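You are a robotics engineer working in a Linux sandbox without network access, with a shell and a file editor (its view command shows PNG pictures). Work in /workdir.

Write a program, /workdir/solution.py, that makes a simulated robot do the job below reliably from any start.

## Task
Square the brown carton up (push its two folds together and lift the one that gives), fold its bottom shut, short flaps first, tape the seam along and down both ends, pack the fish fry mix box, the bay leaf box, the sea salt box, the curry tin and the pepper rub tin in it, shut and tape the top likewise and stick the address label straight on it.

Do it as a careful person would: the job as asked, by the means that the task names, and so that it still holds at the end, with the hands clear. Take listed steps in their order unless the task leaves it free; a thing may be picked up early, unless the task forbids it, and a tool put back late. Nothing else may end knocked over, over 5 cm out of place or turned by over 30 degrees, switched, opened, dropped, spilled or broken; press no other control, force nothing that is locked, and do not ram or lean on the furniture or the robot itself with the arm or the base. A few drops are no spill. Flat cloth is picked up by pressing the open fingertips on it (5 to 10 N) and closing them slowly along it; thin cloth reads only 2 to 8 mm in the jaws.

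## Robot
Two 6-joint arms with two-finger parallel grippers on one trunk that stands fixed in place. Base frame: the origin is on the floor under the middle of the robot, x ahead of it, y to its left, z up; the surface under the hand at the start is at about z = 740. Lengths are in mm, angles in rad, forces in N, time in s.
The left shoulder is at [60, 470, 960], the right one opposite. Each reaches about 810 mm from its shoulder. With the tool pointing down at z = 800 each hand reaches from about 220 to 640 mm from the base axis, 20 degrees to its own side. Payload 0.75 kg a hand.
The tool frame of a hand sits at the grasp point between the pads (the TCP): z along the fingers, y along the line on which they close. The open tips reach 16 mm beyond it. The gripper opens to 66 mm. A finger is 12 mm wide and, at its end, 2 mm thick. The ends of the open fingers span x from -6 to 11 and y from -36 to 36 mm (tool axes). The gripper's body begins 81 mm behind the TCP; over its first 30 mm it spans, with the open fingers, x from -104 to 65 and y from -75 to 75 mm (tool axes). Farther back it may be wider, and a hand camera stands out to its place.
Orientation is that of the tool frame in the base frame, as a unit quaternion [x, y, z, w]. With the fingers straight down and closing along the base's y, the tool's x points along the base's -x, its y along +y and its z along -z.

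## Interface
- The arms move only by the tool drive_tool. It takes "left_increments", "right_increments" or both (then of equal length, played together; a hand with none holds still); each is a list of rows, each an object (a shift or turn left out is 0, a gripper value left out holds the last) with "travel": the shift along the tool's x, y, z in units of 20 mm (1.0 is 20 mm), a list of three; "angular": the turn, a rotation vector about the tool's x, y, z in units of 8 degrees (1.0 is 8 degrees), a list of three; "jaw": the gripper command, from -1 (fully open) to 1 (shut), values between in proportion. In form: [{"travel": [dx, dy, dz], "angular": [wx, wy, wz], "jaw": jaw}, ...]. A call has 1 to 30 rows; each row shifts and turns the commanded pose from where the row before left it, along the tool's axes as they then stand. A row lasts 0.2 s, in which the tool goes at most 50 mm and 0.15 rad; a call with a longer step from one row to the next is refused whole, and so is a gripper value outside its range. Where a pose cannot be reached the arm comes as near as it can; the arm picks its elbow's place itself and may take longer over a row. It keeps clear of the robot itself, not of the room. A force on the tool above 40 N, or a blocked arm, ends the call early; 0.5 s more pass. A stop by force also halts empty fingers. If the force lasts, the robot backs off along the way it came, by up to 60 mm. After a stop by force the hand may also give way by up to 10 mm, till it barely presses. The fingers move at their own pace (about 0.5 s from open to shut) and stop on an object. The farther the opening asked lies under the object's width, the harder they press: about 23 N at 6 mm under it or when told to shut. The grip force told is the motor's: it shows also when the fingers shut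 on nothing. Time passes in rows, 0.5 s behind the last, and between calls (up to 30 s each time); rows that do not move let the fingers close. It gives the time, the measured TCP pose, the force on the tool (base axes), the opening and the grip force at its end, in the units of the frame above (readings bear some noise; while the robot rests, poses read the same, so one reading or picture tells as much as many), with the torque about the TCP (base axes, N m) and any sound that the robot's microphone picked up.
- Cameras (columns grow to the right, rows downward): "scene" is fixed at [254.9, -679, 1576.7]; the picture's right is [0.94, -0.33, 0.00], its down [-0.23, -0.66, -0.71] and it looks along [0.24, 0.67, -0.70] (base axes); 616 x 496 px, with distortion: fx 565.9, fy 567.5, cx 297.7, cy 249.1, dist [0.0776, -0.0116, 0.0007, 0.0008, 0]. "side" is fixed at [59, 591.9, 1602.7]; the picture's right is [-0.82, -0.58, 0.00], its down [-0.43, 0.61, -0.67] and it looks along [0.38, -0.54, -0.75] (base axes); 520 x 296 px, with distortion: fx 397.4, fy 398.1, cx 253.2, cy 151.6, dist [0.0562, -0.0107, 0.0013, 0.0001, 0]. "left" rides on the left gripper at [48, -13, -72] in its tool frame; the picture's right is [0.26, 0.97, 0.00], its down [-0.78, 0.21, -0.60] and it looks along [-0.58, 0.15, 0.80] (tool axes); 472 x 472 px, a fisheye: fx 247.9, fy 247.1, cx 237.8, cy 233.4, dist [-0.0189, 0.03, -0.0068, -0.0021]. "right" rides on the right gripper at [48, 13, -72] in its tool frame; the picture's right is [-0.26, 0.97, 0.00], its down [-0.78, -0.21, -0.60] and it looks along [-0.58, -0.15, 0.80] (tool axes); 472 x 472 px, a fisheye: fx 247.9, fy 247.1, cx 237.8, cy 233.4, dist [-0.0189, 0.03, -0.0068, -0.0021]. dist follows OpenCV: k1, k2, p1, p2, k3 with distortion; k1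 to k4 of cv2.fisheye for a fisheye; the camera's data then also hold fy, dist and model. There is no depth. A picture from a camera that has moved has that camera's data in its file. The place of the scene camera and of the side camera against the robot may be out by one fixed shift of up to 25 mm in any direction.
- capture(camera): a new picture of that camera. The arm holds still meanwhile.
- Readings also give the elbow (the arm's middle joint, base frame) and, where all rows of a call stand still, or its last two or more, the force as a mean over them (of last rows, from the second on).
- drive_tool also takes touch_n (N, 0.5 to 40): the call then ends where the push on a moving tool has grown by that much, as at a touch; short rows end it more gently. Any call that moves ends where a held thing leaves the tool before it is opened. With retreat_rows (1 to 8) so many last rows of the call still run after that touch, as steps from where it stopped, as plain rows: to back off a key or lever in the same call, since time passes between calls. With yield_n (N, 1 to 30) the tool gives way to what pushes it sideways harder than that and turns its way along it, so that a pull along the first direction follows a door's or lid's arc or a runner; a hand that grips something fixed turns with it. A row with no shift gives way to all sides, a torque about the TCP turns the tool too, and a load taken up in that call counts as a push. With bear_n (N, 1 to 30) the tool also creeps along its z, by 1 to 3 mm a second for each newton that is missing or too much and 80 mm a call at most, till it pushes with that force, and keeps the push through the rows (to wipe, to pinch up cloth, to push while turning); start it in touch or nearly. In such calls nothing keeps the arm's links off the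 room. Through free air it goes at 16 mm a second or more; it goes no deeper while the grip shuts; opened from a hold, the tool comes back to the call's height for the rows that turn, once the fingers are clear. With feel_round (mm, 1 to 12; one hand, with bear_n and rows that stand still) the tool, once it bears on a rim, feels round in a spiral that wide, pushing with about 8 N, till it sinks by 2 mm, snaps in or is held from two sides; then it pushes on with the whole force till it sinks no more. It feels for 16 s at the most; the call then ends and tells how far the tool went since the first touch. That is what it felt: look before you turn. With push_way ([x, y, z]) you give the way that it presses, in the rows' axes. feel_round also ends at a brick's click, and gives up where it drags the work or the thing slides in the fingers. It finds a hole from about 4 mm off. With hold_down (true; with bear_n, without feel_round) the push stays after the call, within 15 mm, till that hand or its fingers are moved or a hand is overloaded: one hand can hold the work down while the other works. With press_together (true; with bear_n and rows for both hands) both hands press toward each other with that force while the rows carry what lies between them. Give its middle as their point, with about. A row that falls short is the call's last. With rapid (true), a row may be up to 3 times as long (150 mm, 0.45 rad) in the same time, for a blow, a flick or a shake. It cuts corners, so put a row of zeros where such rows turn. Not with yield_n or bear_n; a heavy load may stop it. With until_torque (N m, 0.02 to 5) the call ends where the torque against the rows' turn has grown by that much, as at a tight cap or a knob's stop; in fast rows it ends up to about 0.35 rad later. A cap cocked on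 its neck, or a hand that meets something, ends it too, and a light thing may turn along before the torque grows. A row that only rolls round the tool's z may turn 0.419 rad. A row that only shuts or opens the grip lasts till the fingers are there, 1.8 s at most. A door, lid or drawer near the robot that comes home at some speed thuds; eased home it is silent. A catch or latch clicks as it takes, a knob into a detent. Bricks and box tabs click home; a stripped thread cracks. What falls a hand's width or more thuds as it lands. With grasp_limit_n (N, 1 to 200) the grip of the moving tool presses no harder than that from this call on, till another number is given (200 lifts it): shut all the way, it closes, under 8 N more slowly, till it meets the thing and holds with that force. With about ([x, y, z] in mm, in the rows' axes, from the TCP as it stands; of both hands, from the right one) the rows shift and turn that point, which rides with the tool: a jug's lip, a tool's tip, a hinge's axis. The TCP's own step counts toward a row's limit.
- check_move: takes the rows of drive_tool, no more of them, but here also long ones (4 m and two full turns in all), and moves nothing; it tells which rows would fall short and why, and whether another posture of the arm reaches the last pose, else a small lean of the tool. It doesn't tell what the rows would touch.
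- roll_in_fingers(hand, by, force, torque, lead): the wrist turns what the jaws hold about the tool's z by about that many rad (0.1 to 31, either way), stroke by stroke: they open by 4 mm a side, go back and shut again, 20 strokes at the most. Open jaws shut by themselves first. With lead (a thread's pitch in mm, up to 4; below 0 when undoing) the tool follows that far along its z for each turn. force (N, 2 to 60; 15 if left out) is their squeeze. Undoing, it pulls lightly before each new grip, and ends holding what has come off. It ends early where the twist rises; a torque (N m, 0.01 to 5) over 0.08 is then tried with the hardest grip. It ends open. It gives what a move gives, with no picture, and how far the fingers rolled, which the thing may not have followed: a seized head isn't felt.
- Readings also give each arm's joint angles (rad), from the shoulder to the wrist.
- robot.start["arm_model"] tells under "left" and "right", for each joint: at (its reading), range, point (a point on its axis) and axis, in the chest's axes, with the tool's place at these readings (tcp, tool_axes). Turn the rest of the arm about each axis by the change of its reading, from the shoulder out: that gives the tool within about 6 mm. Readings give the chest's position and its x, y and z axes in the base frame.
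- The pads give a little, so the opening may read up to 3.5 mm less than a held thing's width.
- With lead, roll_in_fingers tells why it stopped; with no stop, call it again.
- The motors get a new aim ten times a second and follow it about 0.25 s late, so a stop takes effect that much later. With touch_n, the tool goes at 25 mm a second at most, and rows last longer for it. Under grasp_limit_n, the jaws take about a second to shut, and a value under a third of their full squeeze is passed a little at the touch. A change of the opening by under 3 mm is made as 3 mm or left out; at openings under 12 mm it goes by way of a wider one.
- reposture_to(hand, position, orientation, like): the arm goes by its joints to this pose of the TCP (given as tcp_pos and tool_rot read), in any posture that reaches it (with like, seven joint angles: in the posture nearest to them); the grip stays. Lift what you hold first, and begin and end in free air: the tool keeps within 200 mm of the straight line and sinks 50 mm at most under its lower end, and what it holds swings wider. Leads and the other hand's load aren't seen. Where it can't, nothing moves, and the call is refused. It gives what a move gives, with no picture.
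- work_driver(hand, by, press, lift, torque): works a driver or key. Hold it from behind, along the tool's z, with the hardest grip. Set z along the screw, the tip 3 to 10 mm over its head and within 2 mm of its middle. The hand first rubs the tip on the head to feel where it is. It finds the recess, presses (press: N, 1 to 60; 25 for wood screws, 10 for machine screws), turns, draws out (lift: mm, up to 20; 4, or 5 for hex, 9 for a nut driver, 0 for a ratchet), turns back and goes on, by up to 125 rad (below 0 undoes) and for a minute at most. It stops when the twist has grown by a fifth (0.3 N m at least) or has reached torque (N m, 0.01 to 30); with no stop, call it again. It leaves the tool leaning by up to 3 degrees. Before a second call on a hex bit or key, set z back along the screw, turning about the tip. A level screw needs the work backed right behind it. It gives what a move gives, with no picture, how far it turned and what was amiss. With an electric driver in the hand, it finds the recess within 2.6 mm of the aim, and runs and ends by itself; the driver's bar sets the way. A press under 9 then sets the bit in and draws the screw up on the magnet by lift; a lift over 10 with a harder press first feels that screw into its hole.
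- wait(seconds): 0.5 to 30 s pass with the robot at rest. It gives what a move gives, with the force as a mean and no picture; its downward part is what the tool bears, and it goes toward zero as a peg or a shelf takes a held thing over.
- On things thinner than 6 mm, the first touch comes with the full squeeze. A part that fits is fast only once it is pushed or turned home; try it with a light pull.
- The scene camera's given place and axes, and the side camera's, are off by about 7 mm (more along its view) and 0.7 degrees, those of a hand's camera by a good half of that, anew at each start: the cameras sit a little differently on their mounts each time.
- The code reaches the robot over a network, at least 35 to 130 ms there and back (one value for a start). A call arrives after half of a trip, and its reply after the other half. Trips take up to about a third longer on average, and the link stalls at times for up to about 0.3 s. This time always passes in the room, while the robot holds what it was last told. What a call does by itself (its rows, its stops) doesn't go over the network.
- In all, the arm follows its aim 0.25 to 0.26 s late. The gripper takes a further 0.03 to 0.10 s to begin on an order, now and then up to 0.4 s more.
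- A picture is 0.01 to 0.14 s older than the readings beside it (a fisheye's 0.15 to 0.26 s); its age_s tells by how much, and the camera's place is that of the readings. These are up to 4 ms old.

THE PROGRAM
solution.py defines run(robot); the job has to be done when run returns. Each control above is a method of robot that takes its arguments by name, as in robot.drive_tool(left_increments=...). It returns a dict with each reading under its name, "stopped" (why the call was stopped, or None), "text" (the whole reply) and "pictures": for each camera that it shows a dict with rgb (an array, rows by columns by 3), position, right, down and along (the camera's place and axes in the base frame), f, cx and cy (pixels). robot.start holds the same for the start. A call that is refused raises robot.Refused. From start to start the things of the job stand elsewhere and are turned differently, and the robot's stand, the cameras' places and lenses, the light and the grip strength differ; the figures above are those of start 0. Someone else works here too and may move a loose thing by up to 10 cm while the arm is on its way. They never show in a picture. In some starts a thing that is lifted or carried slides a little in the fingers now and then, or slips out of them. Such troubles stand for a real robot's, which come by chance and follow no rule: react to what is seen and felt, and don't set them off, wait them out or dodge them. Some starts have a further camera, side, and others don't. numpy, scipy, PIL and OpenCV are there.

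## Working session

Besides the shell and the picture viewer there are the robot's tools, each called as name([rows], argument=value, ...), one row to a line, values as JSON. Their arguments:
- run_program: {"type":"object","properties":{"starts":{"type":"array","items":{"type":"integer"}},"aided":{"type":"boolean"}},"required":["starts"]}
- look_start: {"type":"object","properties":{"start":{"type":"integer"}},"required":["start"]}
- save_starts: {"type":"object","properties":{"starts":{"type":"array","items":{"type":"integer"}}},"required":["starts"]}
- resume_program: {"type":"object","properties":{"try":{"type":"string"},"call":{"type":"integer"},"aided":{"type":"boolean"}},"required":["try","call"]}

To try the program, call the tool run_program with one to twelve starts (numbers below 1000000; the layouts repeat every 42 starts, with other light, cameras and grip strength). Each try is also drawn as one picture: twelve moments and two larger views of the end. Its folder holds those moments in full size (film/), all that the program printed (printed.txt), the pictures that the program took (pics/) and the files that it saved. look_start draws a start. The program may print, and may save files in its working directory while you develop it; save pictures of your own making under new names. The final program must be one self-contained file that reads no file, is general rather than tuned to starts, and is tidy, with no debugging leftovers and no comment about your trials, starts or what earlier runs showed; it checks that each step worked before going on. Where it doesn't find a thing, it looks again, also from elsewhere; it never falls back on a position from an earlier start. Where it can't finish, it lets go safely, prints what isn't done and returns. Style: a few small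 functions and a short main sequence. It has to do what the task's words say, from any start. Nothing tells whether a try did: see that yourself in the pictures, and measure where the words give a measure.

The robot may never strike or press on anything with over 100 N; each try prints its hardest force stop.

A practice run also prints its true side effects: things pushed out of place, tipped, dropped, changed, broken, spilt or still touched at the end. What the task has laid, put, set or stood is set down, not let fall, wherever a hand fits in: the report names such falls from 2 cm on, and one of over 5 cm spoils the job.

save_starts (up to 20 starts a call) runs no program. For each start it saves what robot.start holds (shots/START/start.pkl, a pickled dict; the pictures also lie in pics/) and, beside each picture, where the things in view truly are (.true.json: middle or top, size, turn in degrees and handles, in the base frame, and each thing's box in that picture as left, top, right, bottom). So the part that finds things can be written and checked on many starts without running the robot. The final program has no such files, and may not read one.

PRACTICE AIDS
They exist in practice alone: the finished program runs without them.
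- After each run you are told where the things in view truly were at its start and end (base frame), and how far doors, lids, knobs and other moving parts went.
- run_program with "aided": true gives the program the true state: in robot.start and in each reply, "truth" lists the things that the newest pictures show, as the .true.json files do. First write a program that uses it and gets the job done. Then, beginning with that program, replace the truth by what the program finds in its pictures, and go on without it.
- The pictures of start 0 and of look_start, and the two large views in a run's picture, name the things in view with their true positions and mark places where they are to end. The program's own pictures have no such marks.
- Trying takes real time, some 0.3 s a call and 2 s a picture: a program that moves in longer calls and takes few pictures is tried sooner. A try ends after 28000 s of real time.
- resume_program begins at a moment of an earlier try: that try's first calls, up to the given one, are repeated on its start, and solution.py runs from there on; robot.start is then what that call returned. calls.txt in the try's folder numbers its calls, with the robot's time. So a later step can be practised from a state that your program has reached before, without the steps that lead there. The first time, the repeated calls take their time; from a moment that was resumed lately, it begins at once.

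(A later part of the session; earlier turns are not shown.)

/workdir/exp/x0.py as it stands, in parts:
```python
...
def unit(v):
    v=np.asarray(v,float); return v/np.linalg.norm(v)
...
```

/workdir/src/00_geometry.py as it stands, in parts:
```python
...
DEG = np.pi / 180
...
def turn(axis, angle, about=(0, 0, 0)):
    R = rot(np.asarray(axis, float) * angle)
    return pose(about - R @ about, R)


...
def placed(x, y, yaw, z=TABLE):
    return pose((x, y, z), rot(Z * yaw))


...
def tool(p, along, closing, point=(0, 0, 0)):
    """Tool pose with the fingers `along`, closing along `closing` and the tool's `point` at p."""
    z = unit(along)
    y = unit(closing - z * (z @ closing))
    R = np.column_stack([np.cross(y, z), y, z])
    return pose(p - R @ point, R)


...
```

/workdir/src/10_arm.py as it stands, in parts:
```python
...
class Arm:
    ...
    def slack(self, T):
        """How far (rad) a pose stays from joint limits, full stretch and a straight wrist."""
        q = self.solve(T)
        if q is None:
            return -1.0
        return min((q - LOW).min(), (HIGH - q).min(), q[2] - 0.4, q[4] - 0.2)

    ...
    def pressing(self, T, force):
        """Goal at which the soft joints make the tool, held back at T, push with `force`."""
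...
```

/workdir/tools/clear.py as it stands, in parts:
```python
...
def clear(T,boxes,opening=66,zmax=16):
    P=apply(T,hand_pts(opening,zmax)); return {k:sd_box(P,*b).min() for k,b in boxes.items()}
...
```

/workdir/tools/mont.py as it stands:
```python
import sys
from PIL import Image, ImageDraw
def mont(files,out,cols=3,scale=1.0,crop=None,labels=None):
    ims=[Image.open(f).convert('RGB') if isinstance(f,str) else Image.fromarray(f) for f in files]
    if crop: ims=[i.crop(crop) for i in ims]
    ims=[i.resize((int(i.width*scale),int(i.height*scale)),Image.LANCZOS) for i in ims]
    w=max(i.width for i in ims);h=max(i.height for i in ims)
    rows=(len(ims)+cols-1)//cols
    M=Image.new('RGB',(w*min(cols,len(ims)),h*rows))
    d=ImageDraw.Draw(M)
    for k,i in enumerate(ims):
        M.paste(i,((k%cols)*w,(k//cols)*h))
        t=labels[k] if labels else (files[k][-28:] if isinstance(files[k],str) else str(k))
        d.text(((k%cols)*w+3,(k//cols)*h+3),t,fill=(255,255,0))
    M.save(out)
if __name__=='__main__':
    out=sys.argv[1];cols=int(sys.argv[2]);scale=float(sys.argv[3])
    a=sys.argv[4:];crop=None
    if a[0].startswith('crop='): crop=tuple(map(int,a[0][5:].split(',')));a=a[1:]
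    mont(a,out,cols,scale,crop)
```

View /workdir/v/a.png

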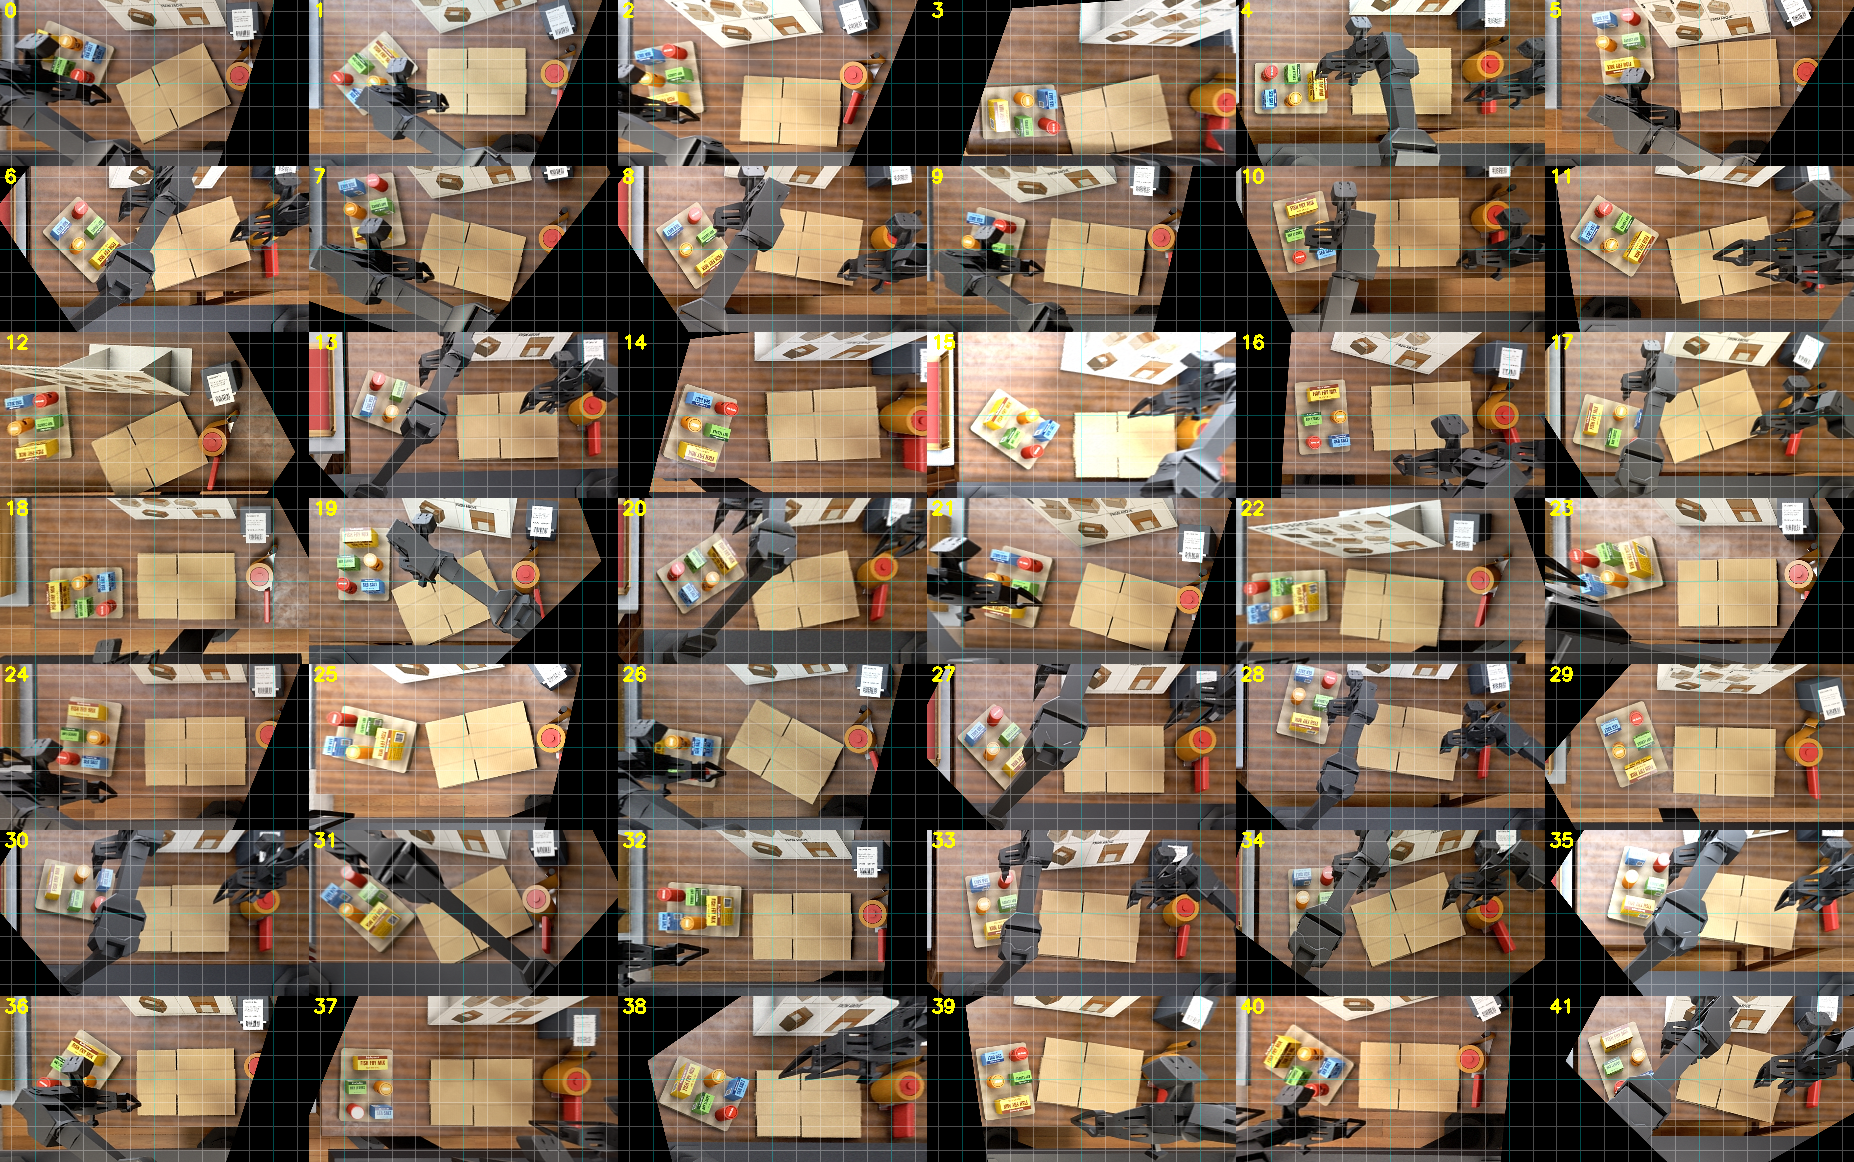

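```bash
cd /workdir
cat >> src/45_flaps.py <<'E'


CORNER = np.array([124.0, -89.0, 0.0])


def on_corners(rig, box, height, room=0.0, force=0.0, slope=30 * DEG):
    """Goals for the open hands astride two opposite upright edges of the box."""
    goals = {}
    for arm in rig.arms:
        out = arm.side * unit(X - Y)
        T = tool(arm.side * CORNER + (room - 33) * out + height * Z, -out * np.cos(slope) - Z * np.sin(slope),
                 np.cross(out, Z), (0, 0, 16))
        goals[arm] = arm.pressing(box @ T, -force * box[:3, :3] @ out)
    return goals
E
cat > /tmp/a.py <<'E'
exec(open('tools/lib.py').read()); exec(open('tools/clear.py').read())
for flip in(0,1):
 for sl in(20,35,50):
  for x,y in((380,-140),(440,-140),(380,0),(440,0),(400,-80)):
    row=[]
    for zc in(875.5,792.5):
      for az in(95,110,130,150,172):
        g=on_corners(rig0,placed(x,y,az*DEG,zc),20,slope=sl*DEG)
        row.append('%3.0f/%3.0f'%tuple(100*max(-.09,a.slack(g[a]@turn(Z,np.pi*flip))) for a in(AL,AR)))
      row.append('|')
    print('camup' if flip else 'camdn',sl,x,y,' '.join(row))
E
python3 /tmp/a.py
```

```text
camdn 20 380 -140  -9/  4  36/ 27  63/ 51  29/ 65  33/ 33 |  -9/ -1  19/ -8  43/ 26  13/ 44  16/ 16 |
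camdn 20 440 -140  -9/ 14  14/ 39  52/ 64  40/ 50  22/  1 |  -9/ -9  -3/  9  33/ 43  28/ 31  10/ -9 |
camdn 20 380 0  30/ -1  56/ 19  60/ 57  28/ 57   4/ 16 |  13/ -7  36/  1  36/ 32   5/ 38  -5/ -1 |
camdn 20 440 0  -6/ -5  40/ 33  69/ 70  43/ 42  -8/ -9 |  -9/ -7  22/ 12  47/ 48  18/ 24  -8/ -9 |
camdn 20 400 -80  -1/ -1  41/ 28  68/ 57  34/ 58  15/ 20 |  -9/ -8  23/  0  47/ 33  14/ 39   3/  3 |
camdn 35 380 -140  -9/ 22  42/ 50  52/ 80   7/ 77   8/ 45 |  -9/ -3  28/ 18  49/ 49  19/ 58  18/ 31 |
camdn 35 440 -140  -9/ 27  19/ 53  57/ 85  16/ 60  -3/ 18 |  -9/  9   6/ 36  41/ 65  19/ 44   8/  5 |
camdn 35 380 0  41/ 10  66/ 20  68/ 56  30/ 66  11/ 26 |  27/ -1  49/ 19  63/ 56  28/ 49   4/ 13 |
camdn 35 440 0  10/  3  49/ 24  76/ 63  36/ 49  -5/ -9 |  -1/ -5  34/ 36  59/ 59  44/ 34  -8/ -9 |
camdn 35 400 -80   9/ 15  49/ 37  61/ 71  19/ 68   4/ 31 |  -2/ -3  34/ 24  57/ 59  30/ 51  21/ 18 |
camdn 50 380 -140  -9/  3  43/ 34  56/ 68  21/ 85  24/ 57 |  -9/ 12  32/ 27  43/ 54   4/ 69   7/ 44 |
camdn 50 440 -140  -9/ 11   3/ 41  55/ 75  32/ 68  24/ 31 |  -9/ 10   8/ 31  43/ 61  16/ 54   5/ 21 |
camdn 50 380 0  50/ -2  72/ 12  60/ 50  21/ 71   1/ 33 |  37/ -7  57/  4  48/ 38  13/ 56  -5/ 23 |
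camdn 50 440 0  19/  1  55/ 22  71/ 61  32/ 53   1/ -9 |  13/ -9  42/ 10  58/ 48  21/ 41  -9/ -9 |
camdn 50 400 -80   7/ -4  52/ 25  60/ 62  22/ 75  12/ 41 |   9/  1  40/ 18  47/ 49   8/ 60  -5/ 30 |
camup 20 380 -140  -9/ 27  36/ 47  63/ 87  41/ 65  40/ 33 |  -9/ 29  19/ 52  43/ 61  38/ 44  41/ 16 |
camup 20 440 -140  -9/ 46  14/ 69  52/ 76  40/ 50  31/  1 |  -9/ 44  -3/ 65  33/ 53  47/ 31  24/ -9 |
camup 20 380 0  30/  9  56/ 51  80/ 78  66/ 57  19/ 16 |  13/  5  36/ 40  56/ 57  61/ 38  13/ -1 |
camup 20 440 0  -6/ -2  40/ 58  69/ 70  66/ 42  -7/ -9 |  -9/ -3  22/ 58  47/ 48  60/ 24  -7/ -9 |
camup 20 400 -80  -1/ 13  41/ 60  68/ 83  52/ 58  31/ 20 |  -9/  8  23/ 64  47/ 58  52/ 39  23/  3 |
camup 35 380 -140  -9/ 22  42/ 50  52/ 81   7/ 77   8/ 45 |  -9/ 29  28/ 53  49/ 75  19/ 58  18/ 31 |
camup 35 440 -140  -9/ 27  19/ 53  57/ 85  16/ 60  -3/ 18 |  -9/ 50   6/ 58  41/ 66  19/ 44   8/  5 |
camup 35 380 0  41/ 10  66/ 20  68/ 56  30/ 66  11/ 26 |  27/  8  49/ 41  65/ 56  45/ 49  19/ 13 |
camup 35 440 0  10/  4  49/ 24  76/ 63  36/ 49  -4/ -9 |  -1/ -1  34/ 36  59/ 59  44/ 34  -7/ -9 |
camup 35 400 -80   9/ 15  49/ 37  61/ 71  19/ 68   4/ 31 |  -2/ 11  34/ 52  57/ 68  30/ 51  23/ 18 |
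camup 50 380 -140  -9/  3  43/ 34  56/ 68  21/ 85  24/ 57 |  -9/ 12  32/ 27  43/ 54   4/ 69   7/ 44 |
camup 50 440 -140  -9/ 11   3/ 41  55/ 75  32/ 68  24/ 31 |  -9/ 10   8/ 31  43/ 61  16/ 54   5/ 21 |
camup 50 380 0  50/ -2  72/ 12  60/ 50  21/ 71   1/ 33 |  37/ -7  57/  4  48/ 38  13/ 56  -5/ 23 |
camup 50 440 0  19/  1  55/ 22  71/ 61  32/ 53  -4/ -9 |  13/ -9  42/ 10  58/ 48  21/ 41  -9/ -9 |
camup 50 400 -80   7/ -4  52/ 25  60/ 62  22/ 75  12/ 41 |   9/  1  40/ 18  47/ 49   8/ 60  -5/ 30 |
```

```bash
cd /workdir && ls && wc -l src/*.py && cat src/00_geometry.py src/10_arm.py
```

```text
exp
layouts.pkl
layouts2.pkl
pics
runs
shots
solution.py
src
start0
tools
v
   86 src/00_geometry.py
  193 src/10_arm.py
   65 src/20_vision.py
  133 src/30_calibrate.py
   37 src/40_square.py
   79 src/45_flaps.py
   23 src/50_gun.py
   66 src/dev.py
  682 total
"""Set up, pack, tape and label a carton with two arms."""
import cv2
import numpy as np
from scipy.ndimage import map_coordinates
from scipy.optimize import least_squares
from scipy.spatial.transform import Rotation

X, Y, Z = np.eye(3)
DEG = np.pi / 180
TABLE = 740.0


class Failed(Exception):
    """A step did not work and cannot be put right."""


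# ---------------------------------------------------------------- geometry

def unit(v):
    return np.asarray(v, float) / np.linalg.norm(v)


def rot(vector):
    return cv2.Rodrigues(np.array(vector, float))[0]


def rotvec(R):
    return Rotation.from_matrix(R[:3, :3]).as_rotvec()


def pose(p=(0, 0, 0), R=np.eye(3)):
    T = np.eye(4)
    T[:3, :3], T[:3, 3] = R, p
    return T


def shift(x=0.0, y=0.0, z=0.0):
    return pose((x, y, z))


def turn(axis, angle, about=(0, 0, 0)):
    R = rot(np.asarray(axis, float) * angle)
    return pose(about - R @ about, R)


def inv(T):
    return pose(-T[:3, :3].T @ T[:3, 3], T[:3, :3].T)


def apply(T, points):
    return np.asarray(points, float) @ T[:3, :3].T + T[:3, 3]


def placed(x, y, yaw, z=TABLE):
    return pose((x, y, z), rot(Z * yaw))


def yaw_of(T):
    return np.arctan2(T[1, 0], T[0, 0])


def wrap(angle, period=2 * np.pi):
    return (angle + period / 2) % period - period / 2


def tool(p, along, closing, point=(0, 0, 0)):
    """Tool pose with the fingers `along`, closing along `closing` and the tool's `point` at p."""
    z = unit(along)
    y = unit(closing - z * (z @ closing))
    R = np.column_stack([np.cross(y, z), y, z])
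    return pose(p - R @ point, R)


def between(A, B, t):
    R = A[:3, :3] @ rot(rotvec(inv(A) @ B) * t)
    return pose(A[:3, 3] + t * (B - A)[:3, 3], R)


def gap(A, B):
    """Distance and angle between two poses."""
    return np.linalg.norm((A - B)[:3, 3]), np.linalg.norm(rotvec(inv(A) @ B))


def skew(v):
    return np.array([[0, -v[2], v[1]], [v[2], 0, -v[0]], [-v[1], v[0], 0]])


# ---------------------------------------------------------------- arms

LOW = np.array([-3.054, -1.815, 0.035, -3.054, -1.833, -3.054])
HIGH = np.array([3.054, 1.222, 3.107, 3.054, 2.199, 3.054])
UPPER_ARM, ELBOW_SET, FOREARM, HAND = np.hypot(60, 300), np.arctan2(60, 300), 300.0, 199.7
REST = np.array([0.6, 0.4, 1.6, 0.0, 1.2, 0.0])
STIFFNESS = np.array([72, 130, 200, 41, 60, 20]) * 1000.0
# Spread of the calibration terms: joint zeros, joint scales, droop, base shift and tilt, camera shift and tilt.
SPREAD = np.r_[np.array([0.6, 0.6, 0.6, 2, 2, 2]) * DEG, [0.5 * DEG] * 6, [0.2 * DEG] * 4,
               [3.0] * 3, [0.3 * DEG] * 3, 2.5, 2.5, 6.0, [0.4 * DEG] * 3]


class Arm:
    """One arm: kinematics, its calibration and the pose that it was last told."""

    def __init__(self, name, side, reply):
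        self.name, self.side = name, side
        self.shoulder = np.array([60.0, 470.0 * side, 960.0])
        self.terms = np.zeros(len(SPREAD))
        self.update(reply)
        self.aim = self.read

    def update(self, reply):
        def value(key):
            return np.array(reply[f"{self.name}_{key}"], float)
        self.read = pose(value("tcp_pos"), Rotation.from_quat(value("tool_rot")).as_matrix())
        self.q = np.delete(value("joint angles"), 2)
        self.force, self.opening = value("contact_force"), float(value("opening"))

    def chain(self, q):
        """Tool pose, and a point and the axis of each joint."""
        R, points, axes = np.eye(3), [self.shoulder], []
        links = ((0, 0, 0), (60, 0, 300), (0, 0, FOREARM), (0, 0, 0), (0, 0, 0), (0, 0, HAND))
        roll = -self.side * Z
        for angle, axis, link in zip(q, (roll, Y, Y, roll, Y, roll), links):
            axes.append(R @ axis)
            R = R @ rot(axis * angle)
            points.append(points[-1] + R @ link)
        return pose(points[-1], R), np.array(points[:-1]), np.array(axes)

    def solve(self, T, flipped=False):
        """Joint angles for a tool pose, or None beyond the arm's reach."""
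        w = T[:3, 3] - HAND * T[:3, 2] - self.shoulder
        c = (w @ w - UPPER_ARM ** 2 - FOREARM ** 2) / (2 * UPPER_ARM * FOREARM)
        if abs(c) > 1:
            return None
        yaw, bend, s = np.arctan2(w[1], w[0]), np.arccos(c), -1 if flipped else 1
        lean = np.arctan2(np.hypot(w[0], w[1]), w[2]) - np.arctan2(FOREARM * np.sin(bend), UPPER_ARM + FOREARM * c)
        M = (rot(Z * yaw) @ rot(Y * (lean + bend))).T @ T[:3, :3]
        return np.array([-self.side * yaw, lean - ELBOW_SET, bend + ELBOW_SET,
                         -self.side * np.arctan2(s * M[1, 2], s * M[0, 2]), s * np.arccos(np.clip(M[2, 2], -1, 1)),
                         -self.side * np.arctan2(s * M[2, 1], -s * M[2, 0])])

    def slack(self, T):
        """How far (rad) a pose stays from joint limits, full stretch and a straight wrist."""
        q = self.solve(T)
        if q is None:
            return -1.0
        return min((q - LOW).min(), (HIGH - q).min(), q[2] - 0.4, q[4] - 0.2)

    def basis(self, q):
        """Effect of each calibration term on the tool (shift at the TCP, turn), without the camera's terms."""
        T, points, axes = self.chain(q)
        J = np.vstack([np.cross(axes, T[:3, 3] - points).T, axes.T])
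        masses = ((0.8, 0.3 * points[1] + 0.7 * points[2], 2), (0.75, (points[2] + points[3]) / 2, 4),
                  (0.85, apply(T, (-8, 0, -115)), 6))
        load = np.array([sum(np.cross(p - points[j], -0.00981 * m * Z) @ axes[j] for m, p, n in masses if j < n)
                         for j in range(6)])
        base = np.block([[np.eye(3), -skew(T[:3, 3] - self.shoulder)], [np.zeros((3, 3)), np.eye(3)]])
        return np.hstack([J, J * (q - REST), (J * load)[:, 1:5], base])

    def corrected(self, read, q):
        """True tool pose for a pose that the motors read."""
        error = self.basis(q) @ self.terms[:-6]
        return pose(read[:3, 3] + error[:3], rot(error[3:]) @ read[:3, :3])

    def as_read(self, T):
        """Pose that the motors read when the tool truly is at T."""
        read = T
        for _ in range(2):
            q = self.solve(read)
            if q is None:
                raise Failed(f"the {self.name} arm cannot reach {np.round(T[:3, 3])}")
            error = self.basis(q) @ self.terms[:-6]
            read = pose(T[:3, 3] - error[:3], rot(-error[3:]) @ T[:3, :3])
        return read

    def pressing(self, T, force):
        """Goal at which the soft joints make the tool, held back at T, push with `force`."""
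        q = self.solve(T)
        if q is None:
            return T
        _, points, axes = self.chain(q)
        J = np.cross(axes, T[:3, 3] - points)
        bend = J @ force / STIFFNESS
        return pose(T[:3, 3] + bend @ J, rot(bend @ axes) @ T[:3, :3])

    @property
    def pose(self):
        return self.corrected(self.read, self.q)

    @property
    def goal(self):
        """True pose that belongs to the commanded one."""
        return self.corrected(self.aim, self.q)


def jaw_for(opening):
    return float(np.clip(1 - opening / 33.0, -1, 1))


class Rig:
    """The robot: moves in true poses of the base frame, and takes pictures."""

    def __init__(self, robot):
        self.robot, self.reply = robot, robot.start
        self.left, self.right = Arm("left", 1, robot.start), Arm("right", -1, robot.start)
        self.arms = (self.left, self.right)
        self.fixed = {name: np.eye(4) for name in ("scene", "side") if name in robot.start["pictures"]}

    def note(self, reply):
        self.reply = reply
        for arm in self.arms:
            arm.update(reply)
        return reply["stopped"]

    def play(self, aims, openings=None, **options):
        """Send one commanded pose per row for each arm in `aims`. Returns why it stopped, if it did."""
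        for first in range(0, len(next(iter(aims.values()))), 30):
            rows = {}
            for arm, path in aims.items():
                rows[arm.name + "_increments"] = part = []
                for T in path[first:first + 30]:
                    step, arm.aim = inv(arm.aim) @ T, T
                    part.append({"travel": list(step[:3, 3] / 20), "angular": list(rotvec(step) / (8 * DEG))})
                if openings and arm in openings:
                    part[0]["jaw"] = jaw_for(openings[arm])
            stopped = self.note(self.robot.drive_tool(**rows, **options))
            if "out of reach" in self.reply["text"]:
                stopped = stopped or "out of reach"
            if stopped:
                for arm in aims if stopped == "out of reach" else self.arms:
                    arm.aim = arm.read
                return stopped
        return None

    def move(self, ways, speed=150, openings=None, **options):
        """Go straight through the waypoints of each arm (equally many), at `speed` mm/s at most."""
        ways = {arm: [arm.aim] + [arm.as_read(T) for T in (way if isinstance(way, list) else [way])]
                for arm, way in ways.items()}
        aims = {arm: [] for arm in ways}
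        for k in range(1, len(next(iter(ways.values())))):
            gaps = np.max([gap(way[k - 1], way[k]) for way in ways.values()], axis=0)
            count = int(np.ceil(max(gaps[0] / (0.2 * speed), gaps[1] / min(0.14, speed / 900), 1e-3)))
            for arm, way in ways.items():
                aims[arm] += [between(way[k - 1], way[k], (i + 1) / count) for i in range(count)]
        return self.play(aims, openings, **options)

    def swing(self, goals, openings=None):
        """Go to a pose of each arm evenly by its joints."""
        ends = {arm: (arm.solve(arm.aim), arm.solve(arm.as_read(T))) for arm, T in goals.items()}
        count = 2
        while True:
            aims = {arm: [arm.chain(a + (b - a) * t)[0] for t in np.linspace(0, 1, count + 1)]
                    for arm, (a, b) in ends.items()}
            worst = np.max([gap(A, B) for path in aims.values() for A, B in zip(path, path[1:])], axis=0)
            need = max(worst[0] / 42, worst[1] / 0.14)
            if need <= 1:
                return self.play({arm: path[1:] for arm, path in aims.items()}, openings)
            count = int(count * need) + 1

    def settle(self, goals, within=1.2):
        """Take out what friction and droop leave between the tools and their goals."""
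        for _ in range(4):
            aims = {}
            for arm, T in goals.items():
                off, angle = gap(arm.pose, T)
                if off > within or angle > 0.8 * DEG:
                    step = inv(arm.pose) @ T
                    aims[arm] = [arm.aim @ between(np.eye(4), step, min(0.9, 30 / off, 0.12 / angle))]
            if not aims or self.play(aims):
                return

    def grip(self, openings, **options):
        return self.play({arm: [arm.aim] * 3 for arm in openings}, openings, **options)

    def look(self, camera):
        """A new picture of a fixed camera (by name) or of an arm's camera."""
        name = camera if isinstance(camera, str) else camera.name
        view = View(self.robot.capture(camera=name)["pictures"][name])
        return view.moved(self.fixed[name] @ view.T) if name in self.fixed else view.on(camera)
```

```bash
cd /workdir && cat src/40_square.py src/45_flaps.py src/50_gun.py src/dev.py
```

```text
# ---------------------------------------------------------------- squaring the carton up

LONG, SHORT = 240.0, 170.0
SQUEEZE, WALL_YIELD = 16.0, 220.0


def diagonal(opening):
    """Distance between the two folds when the walls stand open by this angle."""
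    return np.hypot(LONG + SHORT * np.cos(opening), SHORT * np.sin(opening))


def fold_tip(arm):
    """Edge of the outer fingertip, which pushes on a fold."""
    return np.array([4.0, 33.0 * arm.side, 16.0])


def at_fold(frame, arm, a, z, lean):
    """Open hand, leaning outward, with its outer fingertip at (a, 0, z) of a frame."""
    s, c = arm.side * np.sin(lean), np.cos(lean)
    return frame @ tool(np.array([a, 0, z]), (s, 0, -c), -np.array([c, 0, s]), fold_tip(arm))


def between_folds(rig, frame, opening, leans, raised=0.0, force=None):
    """Goals that hold the carton open by its folds, which lie on the frame's x axis."""
    span = diagonal(opening)
    if force is None:
        force = min(SQUEEZE, WALL_YIELD * span / (LONG * SHORT * np.sin(opening)))
    return {arm: arm.pressing(at_fold(frame, arm, -arm.side * (span / 2 + 1), 0, lean * DEG)
                              @ turn(Y, -raised * DEG, fold_tip(arm) + 7 * X), frame[:3, 0] * arm.side * force)
            for arm, lean in zip(rig.arms, leans)}


def fold_span(rig):
    left, right = (apply(arm.pose, fold_tip(arm)) for arm in rig.arms)
    return np.linalg.norm(left - right)


# ---------------------------------------------------------------- flaps
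# Box frame: origin in the middle between the walls, x along the seam toward the left hand, z up.

def heading(azimuth):
    return np.array([np.cos(azimuth), np.sin(azimuth), 0.0])


def fingertips(p, outward, elevation, normal):
    """Hand, camera up, that comes from `outward` at an elevation and touches a face of that normal at p."""
    T = tool(p, -outward * np.cos(elevation) - Z * np.sin(elevation), np.cross(Z, outward))
    return T @ shift(-np.clip(4 - 40 * (T[:3, 0] @ normal), -3, 11), 0, -16)


def on_flap(hinge, out, angle, radius):
    """Point on a flap's outer face, and its normal, when it is folded in by `angle`."""
    normal = out * np.cos(angle) + Z * np.sin(angle)
    return hinge + radius * (Z * np.cos(angle) - out * np.sin(angle)) + 2 * normal, normal


def on_short_flap(box, arm, angle):
    out = arm.side * X
    p, normal = on_flap(122 * out + 46.5 * Z, out, angle, 58)
    return box @ fingertips(p, out, np.interp(angle, [0, 2.4], [40, 72]) * DEG, normal)


def on_long_flap(box, arm, angle):
    out = -arm.side * Y
    p, normal = on_flap(87 * out + 50.5 * Z, out, angle, 68)
    return box @ fingertips(p, arm.side * heading(np.interp(angle, [0, 1], [-10, 5]) * DEG), 30 * DEG, normal)


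def on_end_walls(rig, box, height, room=0.0, force=0.0):
    """Goals for shut fingertips on the two end walls."""
    goals = {}
    for arm in rig.arms:
        normal = arm.side * box[:3, 0]
        outward = unit(normal + 2 * arm.side * Y)
        T = fingertips(apply(box, (arm.side * (124 + room), 0, height)), outward, 25 * DEG, normal)
        goals[arm] = arm.pressing(T, -force * normal)
    return goals


def path(goals):
    """From a list of goals for each arm to a list for each arm."""
    return {arm: [goal[arm] for goal in goals] for arm in goals[0]}


def astride(box, arm, x, y, z, roll, opening, down=0.0):
    """Open hand at its end of the box: one fingertip at (x, y, z) on the short flap, the other outside a long flap."""
    out, slope = arm.side * X, 24 * DEG
    T = tool(np.array([arm.side * x, -arm.side * y, z]), -out * np.cos(slope) - Z * np.sin(slope), np.cross(Z, out))
    return arm.pressing(box @ T @ turn(Z, roll * DEG) @ shift(-4, -1 - opening / 2, -16), -down * Z)


def on_roof(box, arm, x, angle, force):
    """Open hand whose one fingertip pushes its long flap; when that is shut, the other rests on the second flap."""
    p, normal = on_flap(-87 * arm.side * Y + 50.5 * Z, -arm.side * Y, angle * DEG, np.interp(angle, [45, 90], [66, 54]))
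    T = tool(p + x * X, -arm.side * X - 1.2 * Z, arm.side * Y, (-3, -33, 16))
    return arm.pressing(box @ T, -force * box[:3, :3] @ normal)


def on_short(box, arm, x, y, z, down=0.0):
    return arm.pressing(box @ fingertips(np.array([arm.side * x, -arm.side * y, z]), arm.side * X, 35 * DEG, Z), -down * Z)


CORNER = np.array([124.0, -89.0, 0.0])


def on_corners(rig, box, height, room=0.0, force=0.0, slope=30 * DEG):
    """Goals for the open hands astride two opposite upright edges of the box."""
    goals = {}
    for arm in rig.arms:
        out = arm.side * unit(X - Y)
        T = tool(arm.side * CORNER + (room - 33) * out + height * Z, -out * np.cos(slope) - Z * np.sin(slope),
                 np.cross(out, Z), (0, 0, 16))
        goals[arm] = arm.pressing(box @ T, -force * box[:3, :3] @ out)
    return goals


# ---------------------------------------------------------------- the tape gun
# Gun frame: x to the nose, z up along the roller while the gun lies on its side, origin on the table.

ROLLER = np.array([139.5, -47.5, 0.0])
ROLLER_RADIUS = 12.0
GUN_MID = 29.0
GUN_GRIP = tool(np.array([-52, -14, 29.0]), -Z, Y)


def gun_rolled(lying, t, heading):
    """The gun part t of the way from lying to standing on its roller, whose lower rim stays in place."""
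    rim = apply(lying, ROLLER - ROLLER_RADIUS * Y)
    yaw = yaw_of(lying) + (heading - yaw_of(lying)) * t * t
    return (pose(rim, rot(Z * yaw)) @ turn(X, 80 * DEG * t) @ shift(y=ROLLER_RADIUS)
            @ turn(Z, -60 * DEG * t) @ pose(-ROLLER))


def gun_upright(centre, travel, pitch):
    """The gun with its roller's middle at `centre`, to be drawn along `travel`, the handle raised by `pitch`."""
    frame = pose(centre, np.column_stack([-travel, Z, np.cross(-travel, Z)]))
    return frame @ turn(Z, -pitch) @ pose(-ROLLER - GUN_MID * Z)

# ---- DEV HARNESS
import pickle, base64, time, traceback
np.set_printoptions(precision=1, suppress=True, linewidth=200)
class Tap:
    def __init__(s, robot, n0=0):
        s.r=robot; s.n=n0; s.start=robot.start; s.Refused=robot.Refused; s.truth={}; s.t=robot.start.get('time_s'); s.keep(robot.start); s.log=[]
    def keep(s, rep):
        s.now={t['name']:t for t in rep.get('truth',[])}
        s.truth.update(s.now); s.t=rep.get('time_s',s.t)
    def __getattr__(s, name):
        def f(**kw):
            rep=getattr(s.r,name)(**kw); s.n+=1; s.keep(rep)
            s.log.append((s.n,name,{k:v for k,v in rep.items() if k not in('pictures','text')}))
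            if rep.get('stopped'): print('  [%d] STOPPED'%s.n, rep['stopped'][:75])
            extra=[l for l in rep.get('text','').split('\n') if l and not l.startswith(('time_s','left_','right_','chest','taken','left joints','right joints','stopped','stops so far'))]
            if extra: print('  [%d]'%s.n, ' | '.join(extra)[:260])
            return rep
        return f
def save(rig, job, tag=''):
    st=dict(arms={a.name:{k:v for k,v in a.__dict__.items()} for a in rig.arms}, rig={k:v for k,v in rig.__dict__.items() if k not in('robot','reply','left','right','arms')}, job=dict(job.__dict__), truth=rig.robot.truth)
    pickle.dump(st,open('state_%d.pkl'%rig.robot.n,'wb')); print('== CHECKPOINT',tag,'call',rig.robot.n,'t',rig.robot.t)
class Bag: pass
_note=Rig.note; DATA=[]
def _n(s,rep):
    r=_note(s,rep)
    if not r:
        for a in s.arms: DATA.append((s.robot.n,a.name,a.aim,a.read,a.q,a.force,rep[a.name+'_torque']))
    return r
Rig.note=_n
def boot(robot):
    if STATE is None: return Rig(Tap(robot)), (Job() if 'Job' in globals() else Bag())
    st=pickle.loads(base64.b64decode(STATE)); tap=Tap(robot,CALL0); tap.truth={**st['truth'],**tap.truth}
    rig=object.__new__(Rig); rig.robot=tap; rig.reply=robot.start
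    for n in('left','right'):
        a=object.__new__(Arm); a.__dict__.update(st['arms'][n]); setattr(rig,n,a)
    rig.arms=(rig.left,rig.right); rig.__dict__.update(st['rig']); job=Job() if 'Job' in globals() else Bag(); job.__dict__.update(st['job'])
    return rig, job
def true_place(rig,name):
    t=rig.robot.truth[name]; return placed(*t['centre'][:2],t['yaw']*DEG)
def tell(rig,tag=''):
    T=rig.robot.now; c=T.get('brown carton',{})
    ab=lambda n:''.join(w[0] for w in n.split()[2:]).upper()
    print('[%d] %s'%(rig.robot.n,tag),'C',c.get('centre'),c.get('yaw'),c.get('tilt'),' '.join('%s=%d'%(ab(n),t['now']) for n,t in sorted(T.items()) if 'now' in t and n.startswith('brown') and abs(t['now'])>=1),
          '| L',rig.left.pose[:3,3].round().astype(int),rig.left.force.round().astype(int),round(rig.left.opening),'R',rig.right.pose[:3,3].round().astype(int),rig.right.force.round().astype(int),round(rig.right.opening))
def snap(rig,*cams):
    return [rig.look(c) for c in (cams or ('scene',))]
def run(robot):
    import contextlib
    with open('out.txt','w') as f, contextlib.redirect_stdout(f):
        rig,job=boot(robot)
        try: experiment(rig,job)
        except Exception: print(traceback.format_exc()[-900:])
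        save(rig,job,'end')
    pickle.dump(rig.robot.log,open('log.pkl','wb')); pickle.dump(DATA,open('data.pkl','wb'))
def true_box(rig,up=False):
    T=rig.robot.truth; c=T['brown carton']; u=np.array([np.cos(c['yaw']*DEG),np.sin(c['yaw']*DEG),0]); th=T['brown carton left wall']['now']*DEG
    n=np.cross(Z,u)*(-1 if up else 1); p=np.array(c['centre'])+n*(2+85*np.sin(th))+u*85*np.cos(th)
    return placed(p[0],p[1],np.arctan2(-u[1],-u[0]),p[2])
def flaps(rig,t=''):
    T=rig.robot.now; c=T.get('brown carton',{})
    ab=lambda n:''.join(w[0] for w in n.split()[2:]).upper()
    print(rig.robot.n,t,'C',c.get('centre'),c.get('yaw'),c.get('tilt'),' '.join('%s=%.0f'%(ab(n),v['now']) for n,v in sorted(T.items()) if 'now' in v and n.startswith('brown') and abs(v['now'])>=1 and ab(n) not in('BW','RW')))
def track(rig,box,fn,goals,t='',**kw):
    w=path(goals); print('    slack',[round(float(min(a.slack(T) for T in w[a])),2) for a in w],end=' ')
    rig.move(w,**kw); flaps(rig,t)
```

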